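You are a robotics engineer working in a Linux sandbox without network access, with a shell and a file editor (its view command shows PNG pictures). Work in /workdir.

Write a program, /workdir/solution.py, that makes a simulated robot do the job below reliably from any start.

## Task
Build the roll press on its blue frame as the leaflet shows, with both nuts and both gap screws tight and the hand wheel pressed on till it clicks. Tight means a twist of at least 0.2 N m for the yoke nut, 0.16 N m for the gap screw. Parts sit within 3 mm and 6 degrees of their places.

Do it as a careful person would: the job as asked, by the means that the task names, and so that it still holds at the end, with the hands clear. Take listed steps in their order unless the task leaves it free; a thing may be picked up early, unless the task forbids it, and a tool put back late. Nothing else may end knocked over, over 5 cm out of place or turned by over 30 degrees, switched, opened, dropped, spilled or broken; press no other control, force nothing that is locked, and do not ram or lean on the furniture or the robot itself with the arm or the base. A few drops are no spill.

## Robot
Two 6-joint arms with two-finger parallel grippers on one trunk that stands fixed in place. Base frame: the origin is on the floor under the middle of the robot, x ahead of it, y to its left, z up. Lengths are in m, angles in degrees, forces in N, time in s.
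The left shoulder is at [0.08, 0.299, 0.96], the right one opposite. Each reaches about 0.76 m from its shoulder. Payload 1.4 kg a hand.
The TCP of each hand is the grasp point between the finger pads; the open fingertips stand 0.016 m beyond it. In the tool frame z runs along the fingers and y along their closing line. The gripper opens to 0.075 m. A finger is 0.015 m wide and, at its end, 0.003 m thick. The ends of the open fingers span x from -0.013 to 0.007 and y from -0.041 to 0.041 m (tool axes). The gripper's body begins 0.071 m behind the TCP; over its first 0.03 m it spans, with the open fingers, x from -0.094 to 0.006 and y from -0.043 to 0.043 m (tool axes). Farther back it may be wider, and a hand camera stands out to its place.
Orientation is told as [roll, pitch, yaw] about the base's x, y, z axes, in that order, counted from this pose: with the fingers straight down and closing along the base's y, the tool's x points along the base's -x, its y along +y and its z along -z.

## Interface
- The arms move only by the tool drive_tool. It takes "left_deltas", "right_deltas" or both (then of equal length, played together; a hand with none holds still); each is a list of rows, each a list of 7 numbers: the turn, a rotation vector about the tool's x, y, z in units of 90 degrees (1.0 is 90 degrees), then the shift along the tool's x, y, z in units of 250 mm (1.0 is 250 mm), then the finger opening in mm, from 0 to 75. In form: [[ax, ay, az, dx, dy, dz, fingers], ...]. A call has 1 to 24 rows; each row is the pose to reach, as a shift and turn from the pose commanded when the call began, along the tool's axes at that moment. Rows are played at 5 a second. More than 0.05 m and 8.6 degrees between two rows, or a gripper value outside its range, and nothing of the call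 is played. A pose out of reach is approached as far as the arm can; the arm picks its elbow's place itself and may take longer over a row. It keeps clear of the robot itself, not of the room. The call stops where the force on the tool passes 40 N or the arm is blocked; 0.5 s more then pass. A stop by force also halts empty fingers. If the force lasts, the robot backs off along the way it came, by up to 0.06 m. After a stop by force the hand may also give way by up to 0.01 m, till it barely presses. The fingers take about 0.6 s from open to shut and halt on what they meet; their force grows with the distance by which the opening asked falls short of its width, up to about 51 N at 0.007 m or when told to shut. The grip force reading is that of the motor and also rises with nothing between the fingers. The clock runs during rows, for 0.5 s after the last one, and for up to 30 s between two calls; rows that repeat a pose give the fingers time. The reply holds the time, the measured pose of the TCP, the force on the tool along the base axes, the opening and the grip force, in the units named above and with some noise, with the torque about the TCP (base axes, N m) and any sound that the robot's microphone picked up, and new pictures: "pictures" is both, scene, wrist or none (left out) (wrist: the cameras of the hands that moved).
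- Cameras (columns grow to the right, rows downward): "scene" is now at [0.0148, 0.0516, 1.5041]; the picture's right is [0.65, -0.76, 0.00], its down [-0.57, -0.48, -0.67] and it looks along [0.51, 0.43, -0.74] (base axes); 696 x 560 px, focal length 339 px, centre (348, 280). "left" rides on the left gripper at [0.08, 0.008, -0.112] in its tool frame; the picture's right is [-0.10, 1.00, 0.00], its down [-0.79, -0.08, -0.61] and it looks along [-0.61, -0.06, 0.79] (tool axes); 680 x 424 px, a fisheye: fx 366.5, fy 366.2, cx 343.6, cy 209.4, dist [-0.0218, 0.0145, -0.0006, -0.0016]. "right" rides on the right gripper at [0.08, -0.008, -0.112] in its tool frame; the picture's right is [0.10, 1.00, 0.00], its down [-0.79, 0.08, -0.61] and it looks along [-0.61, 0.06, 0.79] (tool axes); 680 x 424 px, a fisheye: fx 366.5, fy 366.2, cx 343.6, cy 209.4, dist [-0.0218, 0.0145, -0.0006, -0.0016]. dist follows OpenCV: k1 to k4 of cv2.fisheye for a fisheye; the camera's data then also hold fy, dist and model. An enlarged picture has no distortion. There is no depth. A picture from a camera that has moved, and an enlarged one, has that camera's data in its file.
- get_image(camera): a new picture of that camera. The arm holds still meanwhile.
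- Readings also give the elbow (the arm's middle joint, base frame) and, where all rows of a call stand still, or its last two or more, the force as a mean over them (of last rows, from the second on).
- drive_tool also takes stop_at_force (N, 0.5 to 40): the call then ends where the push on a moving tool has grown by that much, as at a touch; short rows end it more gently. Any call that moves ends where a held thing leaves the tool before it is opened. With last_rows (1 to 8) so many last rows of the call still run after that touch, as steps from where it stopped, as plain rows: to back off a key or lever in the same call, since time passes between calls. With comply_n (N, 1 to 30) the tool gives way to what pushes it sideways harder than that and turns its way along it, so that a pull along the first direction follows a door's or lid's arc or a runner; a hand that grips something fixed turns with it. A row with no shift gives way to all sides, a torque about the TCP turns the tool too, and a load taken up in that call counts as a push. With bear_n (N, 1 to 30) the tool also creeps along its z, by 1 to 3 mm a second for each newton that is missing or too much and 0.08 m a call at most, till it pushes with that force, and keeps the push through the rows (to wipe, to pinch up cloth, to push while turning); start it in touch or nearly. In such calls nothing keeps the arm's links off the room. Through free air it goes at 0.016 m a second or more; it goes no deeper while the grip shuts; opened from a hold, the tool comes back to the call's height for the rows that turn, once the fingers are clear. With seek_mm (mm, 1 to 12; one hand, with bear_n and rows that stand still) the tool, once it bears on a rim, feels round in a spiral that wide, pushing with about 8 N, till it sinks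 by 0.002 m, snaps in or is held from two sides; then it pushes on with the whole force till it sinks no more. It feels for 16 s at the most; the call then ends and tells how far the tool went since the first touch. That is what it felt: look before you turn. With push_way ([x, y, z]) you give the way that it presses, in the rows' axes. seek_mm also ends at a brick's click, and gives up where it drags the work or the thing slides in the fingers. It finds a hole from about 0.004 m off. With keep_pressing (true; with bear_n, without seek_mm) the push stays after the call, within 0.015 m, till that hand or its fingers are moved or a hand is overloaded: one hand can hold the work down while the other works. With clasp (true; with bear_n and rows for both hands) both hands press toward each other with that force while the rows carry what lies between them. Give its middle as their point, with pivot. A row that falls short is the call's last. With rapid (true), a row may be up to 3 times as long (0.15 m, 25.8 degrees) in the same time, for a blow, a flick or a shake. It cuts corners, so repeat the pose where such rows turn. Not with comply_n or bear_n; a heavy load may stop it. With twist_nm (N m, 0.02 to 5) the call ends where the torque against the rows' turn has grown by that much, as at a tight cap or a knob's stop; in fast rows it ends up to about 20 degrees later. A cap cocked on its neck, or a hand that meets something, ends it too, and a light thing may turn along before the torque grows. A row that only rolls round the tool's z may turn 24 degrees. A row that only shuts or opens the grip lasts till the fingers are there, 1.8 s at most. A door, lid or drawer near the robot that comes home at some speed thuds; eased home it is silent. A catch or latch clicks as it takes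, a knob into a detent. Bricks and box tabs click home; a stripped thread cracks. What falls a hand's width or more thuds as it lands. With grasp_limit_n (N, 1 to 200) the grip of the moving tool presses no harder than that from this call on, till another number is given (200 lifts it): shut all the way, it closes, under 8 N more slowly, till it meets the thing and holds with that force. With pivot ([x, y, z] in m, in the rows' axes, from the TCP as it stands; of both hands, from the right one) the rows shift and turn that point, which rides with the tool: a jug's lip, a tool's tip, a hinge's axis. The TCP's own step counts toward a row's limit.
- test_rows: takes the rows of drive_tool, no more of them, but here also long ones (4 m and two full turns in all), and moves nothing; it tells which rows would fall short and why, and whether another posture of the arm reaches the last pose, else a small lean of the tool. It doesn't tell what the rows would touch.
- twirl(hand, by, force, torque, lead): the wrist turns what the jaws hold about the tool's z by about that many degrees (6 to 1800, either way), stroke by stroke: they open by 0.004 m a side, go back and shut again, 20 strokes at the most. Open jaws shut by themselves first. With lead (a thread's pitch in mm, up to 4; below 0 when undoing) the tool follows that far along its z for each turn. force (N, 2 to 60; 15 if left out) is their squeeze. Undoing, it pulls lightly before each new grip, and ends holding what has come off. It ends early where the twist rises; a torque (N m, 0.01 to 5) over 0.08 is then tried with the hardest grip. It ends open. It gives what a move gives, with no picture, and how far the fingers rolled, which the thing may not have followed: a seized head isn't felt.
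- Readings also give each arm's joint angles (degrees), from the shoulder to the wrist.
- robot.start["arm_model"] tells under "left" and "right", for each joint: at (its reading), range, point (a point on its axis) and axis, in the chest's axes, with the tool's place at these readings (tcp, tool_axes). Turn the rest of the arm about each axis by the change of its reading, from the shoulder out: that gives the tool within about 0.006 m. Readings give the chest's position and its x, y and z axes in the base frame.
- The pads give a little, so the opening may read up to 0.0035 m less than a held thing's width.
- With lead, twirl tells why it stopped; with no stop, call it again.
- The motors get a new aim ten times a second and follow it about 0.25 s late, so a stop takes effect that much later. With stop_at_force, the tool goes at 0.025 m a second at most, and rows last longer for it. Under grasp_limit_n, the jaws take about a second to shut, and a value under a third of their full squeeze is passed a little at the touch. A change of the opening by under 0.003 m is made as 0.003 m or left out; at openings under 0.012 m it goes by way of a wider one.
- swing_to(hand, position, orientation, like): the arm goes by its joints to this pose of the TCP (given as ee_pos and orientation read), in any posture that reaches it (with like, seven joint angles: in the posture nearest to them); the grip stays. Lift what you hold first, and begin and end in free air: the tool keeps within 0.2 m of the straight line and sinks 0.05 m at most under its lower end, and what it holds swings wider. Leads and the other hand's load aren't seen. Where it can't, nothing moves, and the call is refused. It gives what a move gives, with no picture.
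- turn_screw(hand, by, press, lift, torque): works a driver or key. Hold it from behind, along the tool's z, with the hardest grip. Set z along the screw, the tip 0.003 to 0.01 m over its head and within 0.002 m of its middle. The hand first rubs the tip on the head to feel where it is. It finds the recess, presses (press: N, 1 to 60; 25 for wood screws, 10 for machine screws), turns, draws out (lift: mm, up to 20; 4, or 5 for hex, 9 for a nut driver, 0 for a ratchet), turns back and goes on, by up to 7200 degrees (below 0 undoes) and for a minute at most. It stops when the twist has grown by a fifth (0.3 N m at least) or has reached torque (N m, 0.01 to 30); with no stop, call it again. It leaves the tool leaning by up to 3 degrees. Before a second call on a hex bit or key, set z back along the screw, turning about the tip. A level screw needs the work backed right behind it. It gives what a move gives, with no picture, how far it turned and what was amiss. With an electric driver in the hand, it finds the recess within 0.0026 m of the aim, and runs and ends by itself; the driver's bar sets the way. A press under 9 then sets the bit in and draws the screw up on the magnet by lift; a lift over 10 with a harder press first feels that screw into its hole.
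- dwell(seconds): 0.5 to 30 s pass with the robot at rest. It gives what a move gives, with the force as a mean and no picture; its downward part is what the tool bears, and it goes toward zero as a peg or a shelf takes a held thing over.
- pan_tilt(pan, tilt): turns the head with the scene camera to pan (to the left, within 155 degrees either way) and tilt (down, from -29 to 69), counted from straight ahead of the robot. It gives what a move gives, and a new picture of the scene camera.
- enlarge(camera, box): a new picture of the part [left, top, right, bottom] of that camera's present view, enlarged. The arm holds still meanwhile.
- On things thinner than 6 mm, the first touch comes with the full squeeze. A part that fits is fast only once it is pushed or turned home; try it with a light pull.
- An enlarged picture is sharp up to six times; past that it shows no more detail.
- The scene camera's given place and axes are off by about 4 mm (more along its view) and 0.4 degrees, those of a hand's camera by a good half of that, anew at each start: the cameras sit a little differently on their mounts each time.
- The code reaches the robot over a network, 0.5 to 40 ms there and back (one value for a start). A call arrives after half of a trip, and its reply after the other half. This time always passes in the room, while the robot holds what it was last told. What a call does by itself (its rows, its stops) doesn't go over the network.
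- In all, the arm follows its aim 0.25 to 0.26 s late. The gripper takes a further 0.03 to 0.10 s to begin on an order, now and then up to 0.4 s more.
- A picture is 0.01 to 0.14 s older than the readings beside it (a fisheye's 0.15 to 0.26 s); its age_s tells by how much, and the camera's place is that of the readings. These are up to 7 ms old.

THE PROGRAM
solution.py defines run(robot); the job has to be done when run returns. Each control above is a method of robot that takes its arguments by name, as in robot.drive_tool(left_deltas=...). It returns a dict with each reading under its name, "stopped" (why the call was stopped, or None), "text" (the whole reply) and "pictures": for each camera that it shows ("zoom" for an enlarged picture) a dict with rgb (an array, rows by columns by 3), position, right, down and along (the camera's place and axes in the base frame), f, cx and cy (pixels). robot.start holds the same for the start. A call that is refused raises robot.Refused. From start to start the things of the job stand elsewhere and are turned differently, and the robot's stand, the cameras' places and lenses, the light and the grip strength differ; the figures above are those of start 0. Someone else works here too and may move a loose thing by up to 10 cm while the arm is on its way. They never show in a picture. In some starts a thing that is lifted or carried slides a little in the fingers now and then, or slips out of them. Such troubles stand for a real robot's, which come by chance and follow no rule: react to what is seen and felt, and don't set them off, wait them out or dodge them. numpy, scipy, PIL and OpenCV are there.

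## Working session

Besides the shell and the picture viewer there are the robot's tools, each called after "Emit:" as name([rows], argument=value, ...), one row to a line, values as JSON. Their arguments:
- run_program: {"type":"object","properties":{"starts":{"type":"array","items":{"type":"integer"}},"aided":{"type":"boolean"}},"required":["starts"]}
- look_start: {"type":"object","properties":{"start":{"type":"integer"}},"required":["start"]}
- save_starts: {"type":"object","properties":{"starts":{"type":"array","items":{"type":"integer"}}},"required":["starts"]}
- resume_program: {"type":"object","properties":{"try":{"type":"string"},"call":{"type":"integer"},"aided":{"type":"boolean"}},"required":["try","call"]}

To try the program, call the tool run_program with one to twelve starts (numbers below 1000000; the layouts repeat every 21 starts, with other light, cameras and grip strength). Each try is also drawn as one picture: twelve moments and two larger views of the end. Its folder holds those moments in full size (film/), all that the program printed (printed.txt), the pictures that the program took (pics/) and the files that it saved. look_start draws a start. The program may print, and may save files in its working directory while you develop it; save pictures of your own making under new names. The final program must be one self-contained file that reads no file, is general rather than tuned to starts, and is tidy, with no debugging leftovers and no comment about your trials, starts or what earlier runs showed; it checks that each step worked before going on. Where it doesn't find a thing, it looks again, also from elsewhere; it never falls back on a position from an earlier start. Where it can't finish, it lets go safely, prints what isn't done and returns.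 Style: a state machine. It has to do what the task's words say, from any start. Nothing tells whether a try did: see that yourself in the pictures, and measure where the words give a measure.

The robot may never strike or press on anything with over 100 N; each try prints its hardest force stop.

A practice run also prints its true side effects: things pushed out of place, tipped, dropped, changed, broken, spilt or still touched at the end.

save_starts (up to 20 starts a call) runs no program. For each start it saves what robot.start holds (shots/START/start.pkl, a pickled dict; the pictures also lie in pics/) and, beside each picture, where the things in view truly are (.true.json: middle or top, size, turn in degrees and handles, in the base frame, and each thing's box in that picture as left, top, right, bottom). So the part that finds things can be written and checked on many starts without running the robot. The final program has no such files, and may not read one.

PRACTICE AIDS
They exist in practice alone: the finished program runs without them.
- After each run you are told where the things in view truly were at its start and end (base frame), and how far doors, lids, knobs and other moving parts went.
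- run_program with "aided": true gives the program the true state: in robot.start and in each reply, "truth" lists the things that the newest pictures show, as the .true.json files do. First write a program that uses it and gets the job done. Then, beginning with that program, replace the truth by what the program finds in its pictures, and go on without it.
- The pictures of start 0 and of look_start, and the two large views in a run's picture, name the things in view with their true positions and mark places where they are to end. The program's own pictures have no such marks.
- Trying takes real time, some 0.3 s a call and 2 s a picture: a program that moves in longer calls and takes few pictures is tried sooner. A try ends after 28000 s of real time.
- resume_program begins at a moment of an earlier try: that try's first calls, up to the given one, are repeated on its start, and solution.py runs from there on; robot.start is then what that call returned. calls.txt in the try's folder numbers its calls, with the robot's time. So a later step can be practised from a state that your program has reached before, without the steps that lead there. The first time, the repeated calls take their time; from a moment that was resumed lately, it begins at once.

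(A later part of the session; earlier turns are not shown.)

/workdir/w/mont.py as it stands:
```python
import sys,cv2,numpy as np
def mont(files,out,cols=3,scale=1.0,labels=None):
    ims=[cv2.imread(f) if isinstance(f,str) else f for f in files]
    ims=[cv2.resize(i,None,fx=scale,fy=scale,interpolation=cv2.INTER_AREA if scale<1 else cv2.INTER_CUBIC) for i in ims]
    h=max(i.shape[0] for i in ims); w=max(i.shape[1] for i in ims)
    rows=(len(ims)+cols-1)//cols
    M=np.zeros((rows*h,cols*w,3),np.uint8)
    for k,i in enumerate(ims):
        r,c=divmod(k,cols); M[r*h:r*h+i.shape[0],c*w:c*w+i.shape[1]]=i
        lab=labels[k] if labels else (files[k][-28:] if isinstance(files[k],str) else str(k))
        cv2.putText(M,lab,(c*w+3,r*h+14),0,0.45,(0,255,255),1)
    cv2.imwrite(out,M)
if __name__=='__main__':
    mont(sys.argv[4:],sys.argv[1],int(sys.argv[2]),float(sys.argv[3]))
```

```bash
cd /workdir; cat src/d_vision.py; cat w/build.py; cat w/x50.py
```

```text
# ---------------------------------------------------------------- pictures

class View:
    """A picture with its camera; `T` is the camera's pose in whatever frame the caller works in."""

    def __init__(self, picture, T=None):
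        self.rgb = np.ascontiguousarray(picture["rgb"])
        axes = np.array([picture[k] for k in ("right", "down", "along")], float).T
        self.told = pose(picture["position"], Rotation.from_matrix(axes).as_matrix())
        self.T = self.told if T is None else T
        self.f = np.array([picture["f"], picture.get("fy", picture["f"])], float)
        self.centre = np.array([picture["cx"], picture["cy"]], float) - 0.5
        self.dist = picture.get("dist")
        self.extent = np.array(self.rgb.shape[1::-1])
        self.cache = {}

    def at(self, T):
        other = View.__new__(View)
        other.__dict__.update(self.__dict__, T=T)
        return other

    def project(self, P):
        C = apply(inv(self.T), P)
        if self.dist is None:
            return C[..., :2] / np.maximum(C[..., 2:], 1e-3) * self.f + self.centre
        r = np.maximum(np.linalg.norm(C[..., :2], axis=-1, keepdims=True), 1e-9)
        a = np.arctan2(r, C[..., 2:])
        bent = a * np.polyval(np.r_[np.asarray(self.dist)[::-1], 1], np.minimum(a, 1.4) ** 2)
        return C[..., :2] / r * bent * self.f + self.centre

    def rays(self, uv):
        xy = (np.asarray(uv, float) - self.centre) / self.f
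        if self.dist is None:
            return unit(np.concatenate([xy, np.ones_like(xy[..., :1])], -1)) @ self.T[:3, :3].T
        bent = np.maximum(np.linalg.norm(xy, axis=-1, keepdims=True), 1e-9)
        a = bent
        for _ in range(5):
            a = bent / np.polyval(np.r_[np.asarray(self.dist)[::-1], 1], a ** 2)
        return np.concatenate([xy / bent * np.sin(a), np.cos(a)], -1) @ self.T[:3, :3].T

    def on_level(self, uv, z):
        d = self.rays(uv)
        return self.T[:3, 3] + d * (z - self.T[2, 3]) / np.minimum(d[..., 2:], -1e-3)

    def inside(self, uv, margin=0):
        return ((uv >= margin) & (uv <= self.extent - 1 - margin)).all(-1)

    def smooth(self, blur):
        if blur not in self.cache:
            self.cache[blur] = cv2.GaussianBlur(self.rgb.astype(np.float32), (0, 0), blur)
        return self.cache[blur]


def sample(image, uv):
    flat = uv.reshape(len(uv), -1, 2).astype(np.float32)
    values = cv2.remap(image, flat, None, cv2.INTER_LINEAR, borderMode=cv2.BORDER_REPLICATE)
    return values.reshape(uv.shape[:-1] + image.shape[2:])


def ramp(x, low, high):
    return np.clip((x - low) / (high - low), 0, 1)


def likeness(rgb, colour):
    """How much each pixel looks like the named material, from 0 to 1."""
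    r, g, b = np.moveaxis(rgb, -1, 0)
    total = r + g + b + 20
    if colour == "blue":
        return ramp((b - 0.65 * r - 0.35 * g) / total, 0.09, 0.17)
    if colour == "bronze":
        return ramp((r - b) / total, 0.09, 0.17) * ramp(g / (r + 5), 0.33, 0.43)
    if colour == "yellow":
        return ramp((g - b) / total, 0.13, 0.23) * ramp((r - g) / total, -0.04, 0.0)
    if colour == "red":
        return ramp((r - 1.7 * g) / total, 0.03, 0.13) * ramp((g - b) / total, 0.14, 0.09)
    if colour == "green":
        return ramp((g - 0.75 * r - 0.25 * b) / total, 0.05, 0.1) * ramp((g - b) / total, -0.01, 0.02)
    grey = ramp((np.maximum(np.maximum(r, g), b) - np.minimum(np.minimum(r, g), b)) / total, 0.16, 0.1)
    if colour == "grey":
        return grey
    if colour == "white":
        return grey * ramp(total, 200, 300)
    if colour == "black":
        return grey * ramp(total, 300, 200)
    return np.ones_like(total)


MODEL_ERROR = 0.15 * MM  # how far the shapes may be from the real things


class Fit:
    """A fitted pose with its information matrix and the share of the outline that the pictures confirm."""

    def __init__(self, T, info, share=0.0, merit=0.0, count=0):
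        self.T, self.info, self.share, self.merit, self.count = T, info, share, merit, count


def seen_edges(shape, T, view, blockers):
    """The shape's outline in a picture: points, pixels, outward normals, colours, contour flags."""
    eye = view.T[:3, 3]
    P, along, side, colour, contour, index = shape.outline(apply(inv(T), eye))
    world = apply(T, P)
    uv = view.project(world)
    tangent = view.project(apply(T, P + 1e-4 * along)) - uv
    across = view.project(apply(T, P + 1e-4 * side)) - uv
    keep = view.inside(uv, 4) & (np.linalg.norm(tangent, axis=1) > 0.25 * np.linalg.norm(across, axis=1))
    for other, place, grow in blockers:
        if keep.any():
            back = inv(place)
            keep[keep] = ~other.hides(apply(back, eye), apply(back, world[keep]), grow)
    normal = unit(tangent[:, ::-1] * [1, -1])
    normal *= np.sign((normal * across).sum(1))[:, None]
    return P[keep], uv[keep], normal[keep], colour[keep], contour[keep], index[keep]


def edge_strength(view, uv, normal, colour, contour, reach):
    """The strength of a fitting edge at steps along each normal, and those steps in pixels."""
    pitch = max(0.5, reach / 12)
    steps = np.arange(-np.ceil(reach / pitch) - 4, np.ceil(reach / pitch) + 5) * pitch
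    lanes = np.array([-1.5, 0, 1.5])[:, None, None] * max(1, pitch) * (normal[:, ::-1] * [1, -1])[:, None, None, :]
    where = uv[:, None, None, :] + lanes + steps[:, None] * normal[:, None, None, :]
    profile = sample(view.smooth(0.7 if pitch < 1 else 1.5), where).mean(1)
    change = profile[:, 2:] - profile[:, :-2]
    grey = change.mean(-1, keepdims=True)
    level = profile[:, 1:-1].mean(-1) + 40
    strength = np.sqrt(3 * grey[..., 0] ** 2 + 4 * ((change - grey) ** 2).sum(-1)) / level / min(2 * pitch, 2.0)
    for c in np.unique(colour):
        rows = colour == c
        like = likeness(profile[rows], COLOURS[c])
        strength[rows, 3:-3] *= 0.1 + 0.9 * cv2.blur(like, (3, 1))[:, :-8]
    return strength[:, 3:-3], steps[4:-4]


def nearest_edges(view, uv, normal, colour, contour, reach):
    """For each point the offset of the likeliest edge along its normal, and a weight for it."""
    strength, steps = edge_strength(view, uv, normal, colour, contour, reach)
    mid = strength[:, 1:-1]
    peak = (mid >= strength[:, :-2]) & (mid > strength[:, 2:])
    merit = np.sqrt(mid) * peak * np.exp(-0.5 * (steps[1:-1] / (0.6 * reach)) ** 2)
    k = merit.argmax(1)
    rows = np.arange(len(k))
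    a, b, c = (strength[rows, k + i] for i in range(3))
    offset = steps[k + 1] + (steps[1] - steps[0]) * np.clip(0.5 * (a - c) / np.minimum(a - 2 * b + c, -1e-9), -0.5, 0.5)
    weight = ramp(b, 0.03, 0.16) * peak[rows, k] * np.where(contour, 1.0, 0.25)
    return offset, weight


def pixel_slopes(view, T, P, normal):
    """How the points move along their normals with a step of the pose."""
    uv = view.project(apply(T, P))
    J = np.stack([((view.project(apply(T, P + 1e-5 * e)) - uv) * normal).sum(1) * 1e5 for e in np.eye(3)], 1)
    return np.hstack([J, np.cross(P, J)])


def spread(shift_mm, turn_deg):
    """An information matrix from standard deviations."""
    return np.diag(np.r_[np.broadcast_to(shift_mm, 3) * MM, np.broadcast_to(turn_deg, 3) * DEG] ** -2.0)


def fit_pose(shape, T0, info0, views, blockers=(), reach=8.0, start=None):
    """Lay the shape's outline on the edges in the views, with the prior pose T0; reach is in pixels."""
    T = T0 if start is None else start
    reaches = [r for r in (32, 20, 13, 8, 5) if r < 0.8 * reach]
    for r in [reach] + reaches + [3.0, 2.5]:
        found = []
        for view in views:
            P, uv, normal, colour, contour, _ = seen_edges(shape, T, view, blockers)
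            if len(P):
                offset, weight = nearest_edges(view, uv, normal, colour, contour, r)
                rough = np.hypot(1, MODEL_ERROR * view.f[0] / np.linalg.norm(apply(T, P) - view.T[:3, 3], axis=1))
                found.append((pixel_slopes(view, T, P, normal), offset, weight, contour, rough))
        if not found:
            return Fit(T0, info0)
        J, offset, weight, contour, rough = (np.concatenate(x) for x in zip(*found))
        scale = np.maximum(0.6 * rough, r / 5)
        prior = pose_step(T0, T)
        d = np.zeros(6)
        for k in (2.5, 1.8, 1.3, 1.0, 1.0):
            w = weight / (1 + ((offset - J @ d) / (k * scale)) ** 2) ** 2 / (3 * scale) ** 2
            info = info0 + J.T @ (J * w[:, None])
            d = np.linalg.solve(info, J.T @ (w * offset) - info0 @ prior)
        T = step_pose(T, d)
    agree = np.minimum(weight * np.where(contour, 1, 4) * 1.5, 1) / (1 + ((offset - J @ d) / rough) ** 4)
    share = agree[contour].sum() / (contour.sum() + 5)
    return Fit(T, info, share, agree.sum() / (len(agree) + 10), int(agree[contour].sum()))


def coarse_maps(view, pitch):
    """The picture shrunk by `pitch`: its colours, and the direction and strength of its edges."""
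    if ("coarse", pitch) not in view.cache:
        small = cv2.resize(view.smooth(0.7), None, fx=1 / pitch, fy=1 / pitch, interpolation=cv2.INTER_AREA)
        level = cv2.blur(small.mean(-1), (3, 3))[..., None] + 40
        gx, gy = (cv2.Sobel(small, cv2.CV_32F, i, 1 - i) / level for i in (1, 0))
        doubled = cv2.GaussianBlur(np.dstack([(gx * gx - gy * gy).sum(-1), 2 * (gx * gy).sum(-1)]), (0, 0), 0.7)
        doubled /= np.linalg.norm(doubled, axis=-1, keepdims=True) + 0.15
        colours = np.dstack([likeness(small, colour) for colour in COLOURS])
        view.cache["coarse", pitch] = colours, doubled
    return view.cache["coarse", pitch]


def best_slide(view, things, blockers, reach, pitch, points=90):
    """The shift of the picture, in pixels, that lays the outlines of (shape, pose) best on its edges."""
    found = [seen_edges(shape, T, view, blockers) for shape, T in things]
    uv, normal, colour, contour = (np.concatenate([f[i] for f in found]) for i in (1, 2, 3, 4))
    if contour.sum() < 12:
        return np.zeros(2), 0.0
    pick = np.flatnonzero(contour)
    pick = pick[np.linspace(0, len(pick) - 1, min(points, len(pick))).astype(int)]
    pitch = max(1.0, round(2 * pitch) / 2)
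    uv, normal, colour = (uv[pick] + 0.5) / pitch - 0.5, normal[pick], colour[pick, None]
    colours, doubled = coarse_maps(view, pitch)
    steps = np.arange(-int(reach / pitch), int(reach / pitch) + 1)
    grid = np.stack(np.meshgrid(steps, steps), -1).reshape(-1, 2)

    def cells(offset):
        at = np.rint(uv + offset * normal).astype(int)[:, None] + grid
        return np.clip(at[..., 1], 0, len(colours) - 1), np.clip(at[..., 0], 0, colours.shape[1] - 1)

    wanted = np.c_[normal[:, 0] ** 2 - normal[:, 1] ** 2, 2 * normal[:, 0] * normal[:, 1]]
    edge = np.maximum((doubled[cells(0)] * wanted[:, None]).sum(-1), 0)
    inner, outer = (colours[cells(offset) + (colour,)] for offset in (-1.5, 2))
    merit = ((0.25 + 0.75 * inner) * edge * 0.7 + 0.3 * inner * (1 - outer)).mean(0)
    merit *= 1 - 0.05 * (grid ** 2).sum(1) / max(1, steps[-1] ** 2)
    return grid[merit.argmax()] * pitch, float(merit.max())


def slid(view, T, shift):
    """The pose T swung about the camera so that it appears shifted by so many pixels."""
    at = np.clip(view.project(T[:3, 3]), 0, view.extent)
    return turned(T, view.T[:3, 3], np.cross(view.rays(at), view.rays(at + shift)))


def search_pose(shape, T, info, view, blockers, search=0.0, guesses=()):
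    """Fit a shape that may lie up to `search` metres beside the pose T, and nearer or farther as the prior allows.
    The guesses are steps from the best fit to poses that look much like it."""
    def worth(fit):
        step = pose_step(T, fit.T)
        return fit.merit - 0.004 * step @ info @ step

    ray = apply(T, shape.middle) - view.T[:3, 3]
    scale = view.f[0] / norm(ray)
    fits = [fit_pose(shape, T, info, [view], blockers, 2 * MM * scale)]
    if search > 0:
        along = T[:3, :3].T @ unit(ray)
        step = 1.2 * MM * norm(ray) / shape.size
        count = int(np.clip(2.5 * np.sqrt(along @ np.linalg.inv(info)[:3, :3] @ along) / step, 0, 2) + 0.5)
        pitch = max(search / 16, 0.5 * MM) * scale
        for depth in np.arange(-count, count + 1) * step:
            start = shifted(T, depth * unit(ray))
            start = slid(view, start, best_slide(view, [(shape, start)], blockers, search * scale, pitch)[0])
            fits.append(fit_pose(shape, T, info, [view], blockers, max(3 * pitch, 0.05 * shape.size * scale), start))
    fit = max(fits, key=worth)
    fit = max([fit] + [fit_pose(shape, T, info, [view], blockers, 2 * MM * scale, fit.T @ guess) for guess in guesses], key=worth)
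    replay(shape, T, info, view, blockers, search, fit)  # DEV
    return fit
"""build.py [final] | [key=value ...] [x=file]"""
import glob,sys,re
src='\n\n'.join(open(f).read().rstrip('\n')+'\n' for f in sorted(glob.glob('/workdir/src/*.py')))
if sys.argv[1:2]==['final']:
    src=''.join(l for l in src.splitlines(True) if not l.rstrip().endswith('# DEV'))
else:
    src+='\n\n'+open('/workdir/w/devlib.py').read()
    for a in sys.argv[1:]:
        k,v=a.split('=',1)
        if k=='x': src+='\n'+open(v).read()
        elif k=='resume':
            run,n=v.split(':'); f=sorted(glob.glob(f'/workdir/runs/{run}*/c{int(n):04d}_*.ck'),key=__import__('os').path.getmtime)[-1]; src+=f'\nRESUME={f!r}\n'; print(f)
        elif k=='state': src+=f'\nRESUME_STATE={v!r}\n'
        elif k=='stop': src+=f'\nSTOP=lambda job,name: name=="choose" and job.seats and job.seats[0].name=={v!r}\n'
open('/workdir/solution.py','w').write(src)
compile(src,'solution.py','exec')
def _snapped(name, r=0.06):
    f = getattr(Job, name)
    def g(self, *a, **k):
        out = f(self, *a, **k)
        if self.move and self.move.seat.kind is TABLE: snap(self, self.move.arm, self.move.seat.T[:3, 3] + 0.05 * EZ, r, name)
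        return out
    g.__name__ = name
    setattr(Job, name, g)
for _n in ("align", "dive", "release"): _snapped(_n)
```

```bash
cd /workdir; cat w/k.py w/snaps.py; cat w/devlib.py; export OMP_NUM_THREADS=1; python3 w/snaps.py 036_start12
```

```text
"""k.py cols scale RUN:n,n ...  -> draws kept fits (prior in red, fit in green)"""
exec(open('/workdir/w/dev.py').read())
cols,scale=int(sys.argv[1]),float(sys.argv[2]); ims=[]; names=[]
for a in sys.argv[3:]:
    run,ns=a.split(':')
    for n in ns.split(','):
        for f in sorted(glob.glob(f'/workdir/runs/{run}/k{int(n):04d}_*.pkl')):
            shape,T,info,v,bl,search,fit=loadkept(f)
            im=(255*(v.rgb/255)**.8).astype(np.uint8)[:,:,::-1].copy()
            for P,col in ((T,(0,0,255)),(fit.T,(0,255,0))):
                for q in seen_edges(shape,P,v,bl)[1]: cv2.circle(im,(int(q[0]*16),int(q[1]*16)),14,col,-1,cv2.LINE_AA,4)
            im=cv2.resize(im[::-1,::-1] if v.told[2,3]<1.4 else im,None,fx=scale*600/im.shape[0],fy=scale*600/im.shape[0],interpolation=cv2.INTER_AREA)
            cv2.putText(im,f"{run[-3:]} {os.path.basename(f)[1:-4]} {fit.share:.2f}",(3,14),0,.5,(0,255,255),1); ims.append(im)
h=max(i.shape[0] for i in ims); w=max(i.shape[1] for i in ims)
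ims=[cv2.copyMakeBorder(i,0,h-i.shape[0],0,w-i.shape[1],0) for i in ims]; ims+=[ims[0]*0]*(-len(ims)%cols)
cv2.imwrite('/workdir/w/m1.png',np.vstack([np.hstack(ims[i:i+cols]) for i in range(0,len(ims),cols)]))
"""snaps.py run [cols] [scale] [pattern]"""
import sys,glob,cv2
sys.path.insert(0,'/workdir/w')
from mont import mont
pat=sys.argv[4] if len(sys.argv)>4 else ''
fs=sorted(f for p in pat.split(',') for f in glob.glob(f'/workdir/runs/{sys.argv[1]}*/s*{p}*.jpg'))
ims=[cv2.imread(f) for f in fs]; ims=[cv2.resize(i,None,fx=600/max(i.shape),fy=600/max(i.shape),interpolation=cv2.INTER_AREA) for i in ims]
mont(ims,'/workdir/w/m1.png',int(sys.argv[2]) if len(sys.argv)>2 else 4,float(sys.argv[3]) if len(sys.argv)>3 else .6,[f.split('/')[-2][9:]+' '+f.split('/')[-1][1:-4] for f in fs])
# ---------------------------------------------------------------- development only
import glob, io, os, pickle, time, traceback
UNITS = np.array([MM] * 3 + [DEG] * 3)
np.set_printoptions(precision=2, suppress=True, linewidth=200)
DEV = dict(n=0, pic=0, log=[], t=0.0, robot=None, stop=None)
def note(*a):
    with open("notes.txt", "a") as f:
        print(f"[{DEV['n']} {DEV['t']:.0f}s]", *[round(float(x), 3) if isinstance(x, (float, np.floating)) else x for x in a], file=f)
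def trace(tag, arm, **k):
    DEV["log"].append(dict(tag=tag, n=DEV["n"], hand=arm.hand, q=arm.q.copy(), angles=arm.angles(), state=arm.state.copy(), wrench=np.r_[arm.force, arm.torque], weight=arm.weight, width=arm.width, **k))
    if tag == "settled": note("  settled", k["tries"], round(k["size"], 2), k["miss"] / UNITS)
    if tag == "locate": note("  locate", round(k["share"], 2), k["step"] / UNITS, "chi", round(k["chi"], 1))
def replay(shape, T, info, view, blockers, search, fit):
    if DEV.get("kept") == (DEV["n"], id(shape)): return
    DEV["kept"] = (DEV["n"], id(shape))
    name = [k.name for k in KINDS if k.shape is shape] + ["frame" if shape in (FRAME, YOKED) else "other"]
    v = view.at(view.T); v.rgb = cv2.imencode(".jpg", view.rgb, [cv2.IMWRITE_JPEG_QUALITY, 96, cv2.IMWRITE_JPEG_SAMPLING_FACTOR, cv2.IMWRITE_JPEG_SAMPLING_FACTOR_444])[1]; v.cache = {}
    with open(f"k{DEV['n']:04d}_{name[0].replace(' ', '')}.pkl", "wb") as f: Saver(f).dump((shape, T, info, v, blockers, search, fit))
def _names():
    d = {id(v): ("g", k) for k, v in globals().items() if isinstance(v, (type, Shape)) and getattr(v, "__module__", __name__) == __name__}
    for i, k in enumerate(KINDS):
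        d[id(k)] = ("K", i); d[id(k.shape)] = ("S", i)
        d.update({id(g): ("G", (i, j)) for j, g in enumerate(k.grips)})
    d[id(DEV["robot"])] = ("r", 0); d.pop(id(None), None)
    return d
class Old: pass
VERBOSE = False
OLD_KINDS = {"lower half": HALF, "upper half": HALF, "double": DOUBLE, "lower roll": LOWER_ROLL, "upper roll": UPPER_ROLL, "yoke": YOKE, "nut": NUT, "screw": SCREW, "table": TABLE, "wheel": WHEEL}
OLD_SHAPES = {k: v.shape for k, v in OLD_KINDS.items()}
OLD_STANDS = {"lower roll": RACK, "upper roll": RACK, "screw": SCREW_BLOCK, "wheel": CRADLE}
def converted(job):
    """An old checkpoint at a choose state, in the new classes."""
    if not job.seats or not isinstance(job.seats[0].kind, str): return job
    seats = press_seats(); done = len(seats) - len(job.seats)
    bench = Bench(job.bench.base); bench.stands = job.bench.stands
    bench.top += [T[:2, 3] for _, T in bench.stands] + [np.array([-0.2, -0.1]), np.array([-0.2, 0.1])] * (done > 0)
    bench.press += [(s.kind.shape, s.T) for s in seats[:done]]
    for p in job.bench.parts:
        over = turned(np.eye(4), HALF.shape.middle, np.pi * EY) if p.kind == "upper half" else np.eye(4)
        bench.add(Part(OLD_KINDS[p.kind], p.T @ over, OLD_STANDS.get(p.kind)))
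    job.bench, job.seats, job.hands = bench, seats[done:], job.arms
    job.height = job.winding = None
    for a in job.arms: a.load = None
    return job
class Saver(pickle.Pickler):
    def persistent_id(s, o):
        if not hasattr(s, "names"): s.names = _names()
        if isinstance(o, dict) and "pictures" in o and "text" in o: return ("v", {k: v for k, v in o.items() if k != "pictures"})
        if isinstance(o, Shape) and hasattr(o, "key"): return ("h", o.key)
        return s.names.get(id(o))
class Loader(pickle.Unpickler):
    def persistent_load(s, p):
        return {"g": lambda k: globals().get(k, Old), "s": OLD_SHAPES.get, "t": OLD_STANDS.get, "K": lambda i: KINDS[i], "S": lambda i: KINDS[i].shape, "G": lambda k: KINDS[k[0]].grips[k[1]], "r": lambda k: DEV["robot"], "v": lambda k: k, "h": lambda k: gripper_shape(*k)}[p[0]](p[1])
_gripper_shape = gripper_shape
def gripper_shape(*k):
    s = _gripper_shape(*k); s.key = k; return s
class Counting:
    def __init__(s, robot): s.r = robot; s.start = robot.start; s.Refused = robot.Refused
    def __getattr__(s, name):
        def call(**k):
            r = getattr(s.r, name)(**k); DEV["n"] += 1; DEV["t"] = r.get("t", DEV["t"])
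            for cam, p in r.get("pictures", {}).items():
                if name in ("enlarge", "get_image"): DEV["last"] = (DEV["n"], cam)
            if r.get("stopped"): note("STOPPED", name, r["stopped"])
            if r.get("heard"): note("HEARD", r["heard"])
            for line in r["text"].splitlines():
                if "short" in line.lower(): note("SHORT", line[:160])
            return r
        return call
def checkpoint(job, state):
    name = state.__name__
    note("==", name, job.seats[0].name if job.seats else "")
    if job.wide is not None: job.wide.cache = {}
    wide = job.wide.rgb if job.wide is not None else None
    if job.wide is not None: job.wide.rgb = None
    for a in job.arms + job.hands: a.lens.rgb = None
    with open(f"c{DEV['n']:04d}_{name}.ck", "wb") as f: Saver(f).dump((job, name, DEV["n"]))
    if job.wide is not None: job.wide.rgb = wide
    pickle.dump(DEV["log"], open("log.pkl", "wb"))
    if STOP and STOP(job, name): raise SystemExit
def develop(robot):
    DEV["robot"] = Counting(robot)
    try:
        if RESUME and robot.start["t"] > 0:
            job, name, DEV["n"] = Loader(open(RESUME, "rb")).load()
            job = converted(job)
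            fresh = Job(type("R", (), dict(start=pickle.load(open("/workdir/shots/1/start.pkl", "rb")))))
            for k, v in fresh.__dict__.items(): job.__dict__.setdefault(k, v)
            for a in job.arms:
                for k, v in fresh.hands[0].__dict__.items(): a.__dict__.setdefault(k, np.copy(v) if isinstance(v, np.ndarray) else v)
            if EXPERIMENT: EXPERIMENT(job)
            else: job.run(getattr(job, RESUME_STATE or name))
        else:
            job = Job(DEV["robot"]); job.run(job.begin)
    except SystemExit: pass
    except Exception:
        note(traceback.format_exc()); print(traceback.format_exc()[-600:])
    pickle.dump(DEV["log"], open("log.pkl", "wb"))
    return True
RESUME = RESUME_STATE = STOP = EXPERIMENT = None
def snap(job, arm=None, at=None, r=0.05, tag=""):
    """Save close pictures of a spot from the scene camera and the hand camera."""
    at = job.move.seat.at(job.move.seat.entry)[:3, 3] if at is None else np.asarray(at, float)
    job.wide.rgb = np.zeros((560, 696, 3), np.uint8) if job.wide.rgb is None else job.wide.rgb
    v = enlarged(job.robot, job.wide, around(at, r, (-r, r)))
    if v is not None: cv2.imwrite(f"s{DEV['n']:04d}_scene{tag}.jpg", v.rgb[:, :, ::-1])
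    if arm is not None:
        v = arm.look(around(at, 0.6 * r, (-0.6 * r, 0.6 * r)), 70); cv2.imwrite(f"s{DEV['n']:04d}_hand{tag}.jpg", v.rgb[::-1, ::-1, ::-1])
def brief(r):
    return " | ".join(l for l in r["text"].splitlines() if not l.startswith(("left_", "right_", "t:", "chest", "head ")))[:500]

def offset(job):
    T, seat = job.move.arm.held(), job.move.seat
    return pose_step(seat.T, T @ inv(seat.kind.own_turn(seat.T[:3, :3].T @ T[:3, :3]))) / UNITS
def keep_views(views):
    out = []
    for view in views:
        if view is not None:
            v = view.at(view.T); v.rgb = cv2.imencode(".jpg", view.rgb, [cv2.IMWRITE_JPEG_QUALITY, 96, cv2.IMWRITE_JPEG_SAMPLING_FACTOR, cv2.IMWRITE_JPEG_SAMPLING_FACTOR_444])[1]; v.cache = {}; out.append(v)
    with open(f"v{DEV['n']:04d}.pkl", "wb") as f: Saver(f).dump(out)
```

View /workdir/w/m1.png

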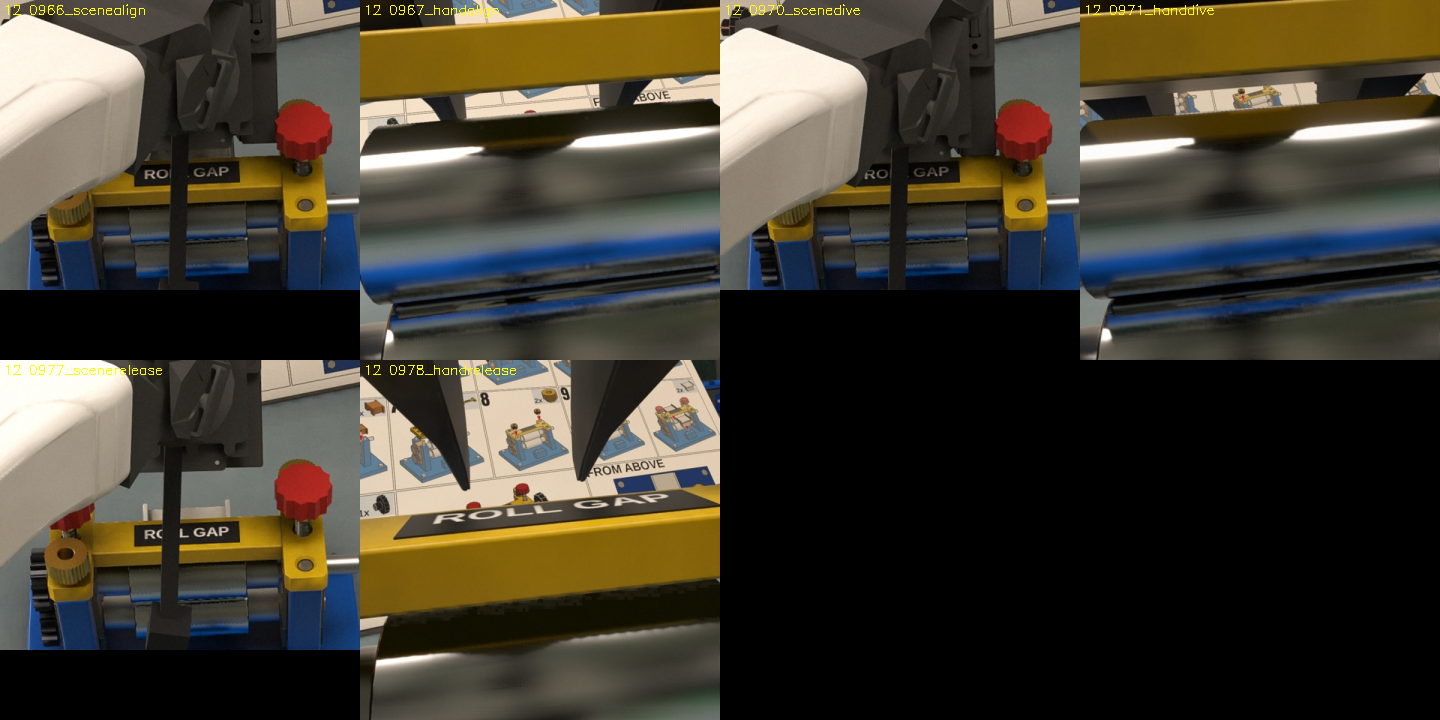

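```bash
cd /workdir; export OMP_NUM_THREADS=1; python3 w/k.py 3 0.8 036_start12:919,928,935,956,957,965
```

```text
(no output)
```

View /workdir/w/m1.png

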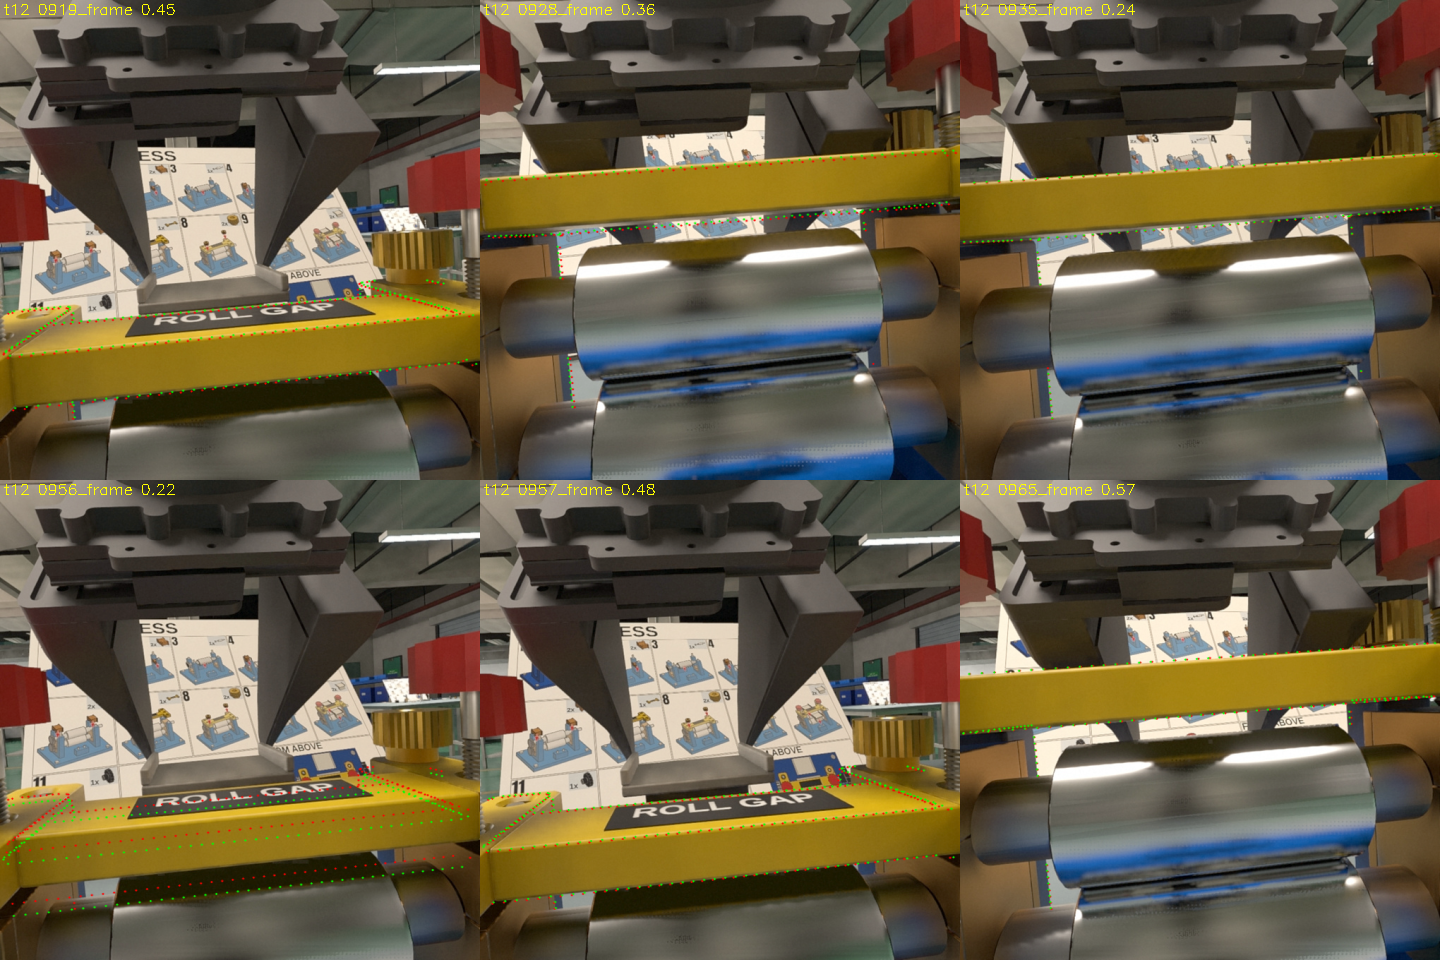

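```bash
cd /workdir; cat src/e_arm.py; cat src/g_find.py
```

```text
# ---------------------------------------------------------------- arm geometry

SIDE = {"left": 1, "right": -1}
JOINT_RANGE = np.array([[-148, 173], [-88, 118], [2, 175], [-88, 88], [2, 178], [-118, 118]]) * DEG
UPPER_ARM, FOREARM, FOREARM_BEND = 0.264, float(np.hypot(0.245, 0.06)), float(np.arctan2(0.06, 0.245))
TOOL_LEVEL = np.array([[0, 0, 1.0], [0, 1, 0], [-1, 0, 0]])
TOOL_DOWN = np.diag([-1.0, 1, -1])


def shoulder(hand):
    return np.array([0.06, 0.3 * SIDE[hand], 0.96])


def links(hand, q):
    """The frames of the six joints and of the tool, and the joints' axes."""
    s = SIDE[hand]
    chain = [(shoulder(hand), -s * EZ, q[0]), ((0.02, 0, 0), EY, q[1]), ((0, 0, 0.264), EY, q[2] - np.pi / 2),
             ((0.245, 0, 0.06), EY, q[3]), ((0.074, 0, 0), s * EZ, q[4] - np.pi / 2), ((0, 0, 0), -s * EX, q[5])]
    T, frames, axes = np.eye(4), [], []
    for p, axis, angle in chain:
        T = T @ pose(p, rot(axis * angle))
        frames.append(T)
        axes.append(T[:3, :3] @ axis)
    return frames + [T @ pose((0.1663, 0, -0.044), TOOL_LEVEL)], np.array(axes)


def forward(hand, q):
    return links(hand, q)[0][-1]


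def jacobian(hand, q):
    frames, axes = links(hand, q)
    arms = frames[-1][:3, 3] - np.array([f[:3, 3] for f in frames[:-1]])
    return np.hstack([np.cross(axes, arms), axes]).T


def inverse(hand, T):
    """The joint angles for a tool pose or for many, and the distance from shoulder to wrist that each takes."""
    s = SIDE[hand]
    x, y, z = np.moveaxis(T[..., :3, :] @ (-0.044, 0, -0.1663, 1) - shoulder(hand), -1, 0)
    swing = np.arctan2(y, x)
    M = np.moveaxis(T[..., :3, :3] @ TOOL_LEVEL.T, (-2, -1), (0, 1))
    ahead, aside = M[0] * np.cos(swing) + M[1] * np.sin(swing), M[1] * np.cos(swing) - M[0] * np.sin(swing)
    pitch = np.arctan2(-M[2, 0], ahead[0])
    u, v = np.hypot(x, y) - 0.02 - 0.074 * np.cos(pitch), z + 0.074 * np.sin(pitch)
    span = np.hypot(u, v)
    inner = np.arccos(np.clip((UPPER_ARM ** 2 + FOREARM ** 2 - span ** 2) / (2 * UPPER_ARM * FOREARM), -1, 1))
    lift = np.arctan2(u, v) - np.arccos(np.clip((UPPER_ARM ** 2 + span ** 2 - FOREARM ** 2) / (2 * UPPER_ARM * span), -1, 1))
    elbow = np.pi - inner + FOREARM_BEND
    q = [-s * swing, lift, elbow, pitch - lift - elbow + np.pi / 2,
         np.pi / 2 + s * np.arcsin(np.clip(aside[0], -1, 1)), -s * np.arctan2(-aside[2], aside[1])]
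    return np.stack(q, -1), span


def tool_axes(tilt, bearing):
    """Fingers leaning by `tilt` from straight down toward the direction `bearing`, closing level."""
    return rot(bearing * EZ) @ rot(-tilt * EY) @ TOOL_DOWN


def read_pose(reply, hand):
    R = Rotation.from_euler("xyz", reply[hand + "_orientation"], degrees=True).as_matrix()
    return pose(reply[hand + "_ee_pos"], R @ TOOL_DOWN)


def told_orientation(T):
    return Rotation.from_matrix(T[:3, :3] @ TOOL_DOWN).as_euler("xyz", degrees=True).tolist()


def read_joints(reply, hand):
    """The motor angles, sharpened by the finer readings of the tool's and the elbow's place."""
    told = np.delete(reply[hand + "_joint angles"], 2) * DEG
    T, q = read_pose(reply, hand), told.copy()
    for _ in range(2):
        frames, axes = links(hand, q)
        elbow = np.zeros((3, 6))
        for j in range(2):
            elbow[:, j] = np.cross(axes[j], frames[2][:3, 3] - frames[j][:3, 3])
        J = jacobian(hand, q)
        A = np.vstack([J[:3] / (0.07 * MM), J[3:] / (0.04 * DEG), elbow / (0.4 * MM), np.eye(6) / (0.04 * DEG)])
        b = np.r_[(T[:3, 3] - frames[-1][:3, 3]) / (0.07 * MM), rotvec(T[:3, :3] @ frames[-1][:3, :3].T) / (0.04 * DEG),
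                  (reply[hand + "_elbow"] - frames[2][:3, 3]) / (0.4 * MM), (told - q) / (0.04 * DEG)]
        q = q + np.linalg.lstsq(A, b, rcond=None)[0]
    return q
# ---------------------------------------------------------------- finding things on the bench

class Look:
    """How a kind of part is recognised: the colour, place and size of its most striking patch, the steps in which
    its turn on the bench is tried, and the merit from which a fit counts."""

    def __init__(self, colour, patch, size, step, sure=0.5):
        self.colour, self.patch, self.size, self.step, self.sure = colour, np.array(patch) * MM, size * MM, step * DEG, sure


class Part:
    """A loose part, on the bench or on a stand."""

    def __init__(self, kind, T, stand=None, merit=1.0):
        self.kind, self.T, self.stand, self.merit = kind, T, stand, merit

    def middle(self):
        return apply(self.T, self.kind.shape.middle)

    def certain(self):
        return self.merit > 1.35 * LOOKS[self.kind].sure

    def solids(self):
        return [(self.kind.shape, self.T)] + [(self.stand, footing(self.T))] * bool(self.stand)

    def overlaps(self, other):
        return norm(self.middle() - other.middle()) < 15 * MM or min(gap(*solid, other.solids()) for solid in self.solids()) < -3 * MM


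GEAR = Look("black", (0, 85, 0), 22, 3, 0.38)
LOOKS = {HALF: Look("bronze", (0, 0, 9), 30, 15), DOUBLE: Look("bronze", (0, 0, 17), 30, 15), NUT: Look("bronze", (0, 0, 11), 30, 15),
         YOKE: Look("yellow", (0, 62, 6), 44, 5), SCREW: Look("red", (0, 0, 46), 28, 10), TABLE: Look("white", (0, 0, 27), 44, 10),
         WHEEL: Look("black", (0, 10, 0), 40, 10), LOWER_ROLL: GEAR, UPPER_ROLL: GEAR}
BENCH_AREA = np.array([[-0.27, -0.55], [0.28, 0.48]])  # where parts are sought, in the frame's axes
BENCH_HEIGHT = 0.74  # of a usual workbench; the fit of the frame tells the true one


def scale_at(view, point):
    """Pixels per metre at a point."""
    return view.f[0] / norm(point - view.T[:3, 3])


def hidden(view, point, blockers):
    return any(shape.hides(apply(inv(T), view.T[:3, 3]), apply(inv(T), [point]), grow)[0] for shape, T, grow in blockers)


def footing(T):
    """The level pose on the bench under T, turned as its y axis is."""
    return pose((T[0, 3], T[1, 3], 0), rot(np.arctan2(-T[0, 1], T[1, 1]) * EZ))


def patches(view, colour, size, height):
    """The places on the bench where a patch of this colour and size stands out in the picture, each after its merit."""
    cell = 2 * MM
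    axes = [np.arange(BENCH_AREA[0, i], BENCH_AREA[1, i], cell) for i in range(2)]
    ground = np.stack(np.broadcast_arrays(axes[0][:, None], axes[1], height), -1)
    uv = view.project(ground)
    seen = view.inside(uv, 5)
    image = sample(view.smooth(1.5), uv)
    plain = likeness(image, "grey")
    if (seen & (plain > 0.5)).sum() < 200:
        return []
    light = np.log(image.mean(-1) + 15)
    light -= np.median(light[seen & (plain > 0.5)])
    mask = {"white": plain * ramp(light, 0.12, 0.3), "black": plain * ramp(light, -0.45, -0.85)}.get(colour, likeness(image, colour))

    def blurred(values, width):
        return cv2.GaussianBlur(values.astype(np.float32), (0, 0), width / cell)

    inner = blurred(mask, 0.3 * size)
    around = [np.roll(inner, np.rint(0.8 * size / cell * p).astype(int), (0, 1)) for p in polygon(12, 1)]
    merit = inner - np.max([np.minimum(a, b) for a, b in zip(around[:6], around[6:])], 0)
    bench = blurred(plain * (np.abs(light + 0.08) < 0.28), 0.03)
    peaks = (inner == cv2.dilate(inner, np.ones((7, 7)))) & (merit > 0.2) & (bench > 0.22) & seen
    return list(zip(merit[peaks] - 0.5 * np.abs(uv[peaks] / view.extent - 0.5).max(1), ground[peaks]))


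def spill(view, shape, T, colour):
    """How much of the shape's colour lies right beside its silhouette."""
    outlines = [cv2.convexHull(view.project(apply(T, c)).astype(np.float32))[:, 0] for c in shape.corners]
    width = max(2, int(1.5 * MM * scale_at(view, T[:3, 3])))
    low = np.clip(np.vstack(outlines).min(0).astype(int) - 4 * width, 0, view.extent - 2)
    high = np.clip(np.vstack(outlines).max(0).astype(int) + 4 * width, low + 1, view.extent)
    mask = np.zeros((high - low)[::-1], np.uint8)
    for outline in outlines:
        cv2.fillConvexPoly(mask, np.rint(outline - low).astype(np.int32), 1)
    away = cv2.distanceTransform(1 - mask, cv2.DIST_L2, 3)
    beside = view.smooth(0.7)[low[1]:high[1], low[0]:high[0]][(away > width) & (away <= 3 * width)]
    return float(likeness(beside, colour).mean()) if len(beside) else 0.0


def grooved(view, T, height):
    """Whether a face of a bearing shows the lights and shades of a groove."""
    face = np.stack(np.broadcast_arrays(np.linspace(-11, 11, 23), np.array([[-6], [0], [6]]), height), -1) * MM
    light = sample(view.smooth(0.7), view.project(apply(T, face))).mean((0, 2)) + 15
    return light.max() > 1.3 * light.min()


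def rough_poses(view, kind, rest, patch, blockers):
    """The two poses of a lying part that suit a patch best, each with its merit."""
    look, scale = LOOKS[kind], scale_at(view, patch)
    spot = apply(rest.T, look.patch)
    centre = view.on_level(view.project(patch), spot[2])
    tries = []
    for yaw in np.arange(0, rest.period - 1e-6, look.step):
        T = pose(centre, rot(yaw * EZ)) @ pose(-spot) @ rest.T
        shift, merit = best_slide(view, [(kind.shape, T)], blockers, 0.4 * look.size * scale, 1.3 * MM * scale)
        tries.append((merit, shifted(T, view.on_level(view.project(centre) + shift, centre[2]) - centre)))
    return sorted(tries, key=lambda t: -t[0])[:2]


def fitted_part(view, kind, rest, T, blockers):
    """The part that lies near T, with the merit of its fit."""
    blockers = blockers + [(rest.stand, footing(T), 0)] * bool(rest.stand)
    prior, reach = np.linalg.inv(kind.doubt(T, 5, 10, 1)), max(5, 3 * MM * scale_at(view, T[:3, 3]))
    fit = max((fit_pose(kind.shape, T @ spin, prior, [view], blockers, reach) for spin in [np.eye(4)] + kind.spins), key=lambda f: f.merit)
    merit = fit.merit - 0.05 * (not rest.usual)
    if LOOKS[kind].colour in ("bronze", "red"):
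        merit -= 1.5 * spill(view, kind.shape, fit.T, LOOKS[kind].colour)
    if rest.stand:
        merit -= 0.2 * ramp(spill(view, kind.shape, fit.T, "green"), 0.06, 0.01)
    return Part(kind, kind.levelled(T, fit.T), rest.stand, merit)


def identify(view, kinds, patch, blockers):
    """The part of one of these kinds that lies at a patch; None if the picture shows none surely."""
    blockers = [b for b in blockers if norm((b[1][:3, 3] - patch)[:2]) < b[0].size + 0.2]
    parts, least = [], 0.25
    for usual in (True, False):
        if not any(part.certain() for part in parts):
            tries = [(merit, kind, rest, T) for kind in kinds for rest in kind.rests if rest.usual == usual
                     for merit, T in rough_poses(view, kind, rest, patch, blockers)]
            least = max([least] + [0.75 * t[0] for t in tries])
            parts += [fitted_part(view, *t[1:], blockers) for t in tries if t[0] > least]
    part = max(parts, key=lambda p: p.merit, default=None)
    note("   tried", [(p.kind.name[:4], p.T[2, :3].round(1).tolist(), round(p.merit, 2)) for p in sorted(parts, key=lambda p: -p.merit)[:4]]) if VERBOSE else None  # DEV
    if part is None or part.merit < LOOKS[part.kind].sure:
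        return None
    if part.kind is HALF and abs(part.T[2, 2]) > 0.9:
        upright = part.T[2, 2] > 0
        if grooved(view, part.T, HALF_HIGH * upright) != upright:
            part.T = part.T @ turned(np.eye(4), HALF.shape.middle, np.pi * EY)
    if part.kind is YOKE and part.T[0, 0] < 0:
        part.T = part.T @ pose(R=rot(np.pi * EZ))
    return part


def long_end(view, T, blockers):
    """How well the picture shows the upper roll's long end on the roll at T; None if that end is not in view."""
    tip = apply(T, (0, -SHAFT_END * MM, 0))
    if hidden(view, tip, blockers) or not view.inside(view.project(tip), 8):
        return None
    return fit_pose(SHAFT, T, spread(1, 0.3), [view], blockers, 2 * MM * scale_at(view, tip)).share


def measure_roll(roll, close_up, blockers):
    """Refit a roll in a picture of its own, and tell how well that shows a long end."""
    view = close_up(around(roll.T[:3, 3], 0.12, (-0.02, 0.02)))
    if view is None:
        return 0.25
    roll.T = fitted_part(view, roll.kind, roll.kind.rests[roll.stand is None], roll.T, blockers).T
    end = long_end(view, roll.T, blockers)
    return 0.25 if end is None else end


def detect(views, wanted, blockers):
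    """The parts in the pictures, the likeliest first; `wanted` lists a kind for each that is sought.
    Every roll counts as the lower one."""
    found = []
    for colour, size in sorted({(LOOKS[k].colour, LOOKS[k].size) for k in wanted}, key=lambda g: (g[0], g[1])):
        sought = [k for k in wanted if (LOOKS[k].colour, LOOKS[k].size) == (colour, size)]
        rivals = [k for k in KINDS if LOOKS[k] in [LOOKS[other] for other in sought] and k is not UPPER_ROLL]
        height = apply(rivals[0].rests[0].T, LOOKS[rivals[0]].patch)[2]
        seeds = [(merit, patch, view) for view in views for merit, patch in patches(view, colour, size, height)]
        tried = []
        for _, patch, view in sorted(seeds, key=lambda seed: -seed[0]):
            if sum(part.certain() and part.kind in rivals for part in found) >= len(sought):
                break
            known = blockers + [(shape, T, 2 * MM) for part in found if part.certain() for shape, T in part.solids()]
            if sum(norm(patch - p) < 0.3 * size for p in tried) < 2 and not hidden(view, patch, known):
                tried.append(patch)
                part = identify(view, rivals, patch, blockers)
                if part and not any(other.merit > part.merit and part.overlaps(other) for other in found):
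                    found = [other for other in found if not part.overlaps(other)] + [part]
    return sorted(found, key=lambda part: -part.merit)


def enlarged(robot, wide, points):
    """The part of the scene camera's picture that holds the points, posed as `wide` is; None if they are outside."""
    uv = wide.project(points)
    low, high = np.maximum(uv.min(0), 0), np.minimum(uv.max(0), wide.extent)
    if (high - low).min() < 30:
        return None
    view = View(robot.enlarge(camera="scene", box=np.r_[low, high].astype(int).tolist())["pictures"]["zoom"])
    return view.at(wide.T @ inv(wide.told) @ view.told)


def around(point, radius, heights=(0, 0.06)):
    """The corners of a box about a point."""
    radius = np.broadcast_to(radius, 2)
    return np.array([point + (i * radius[0], j * radius[1], z) for i in (-1, 1) for j in (-1, 1) for z in heights])


def find_frame(robot, wide):
    """The blue frame's pose in the robot's base frame, with its front toward the robot; None if it is not in view."""
    mask = cv2.morphologyEx((likeness(wide.smooth(0.7), "blue") > 0.5).astype(np.uint8), cv2.MORPH_CLOSE, np.ones((3, 3)))
    _, _, stats, centres = cv2.connectedComponentsWithStats(mask)
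    for blob in 1 + np.argsort(-stats[1:, cv2.CC_STAT_AREA]):
        spot = wide.on_level(centres[blob], BENCH_HEIGHT + 0.025) - 0.025 * EZ
        if norm(spot[:2]) > 1.1 or stats[blob, cv2.CC_STAT_AREA] / scale_at(wide, spot) ** 2 < 0.008:
            continue
        view = enlarged(robot, wide, around(spot, 0.14, (0, 0.1)))
        if view is None:
            continue
        scale, tries = scale_at(view, spot), []
        for yaw in np.arctan2(spot[1], spot[0]) + np.arange(-88, 90, 4) * DEG:
            T = pose(spot, rot(yaw * EZ))
            shift, merit = best_slide(view, [(FRAME, T)], [], 0.04 * scale, 2.5 * MM * scale)
            tries.append((merit, shifted(T, view.on_level(view.project(spot) + shift, spot[2]) - spot)))
        T = max(tries, key=lambda t: t[0])[1]
        fit = fit_pose(FRAME, T, spread(25, (0.4, 0.4, 4)), [view], [], 8 * MM * scale)
        if fit.share > 0.5:
            return fit.T
    return None
```

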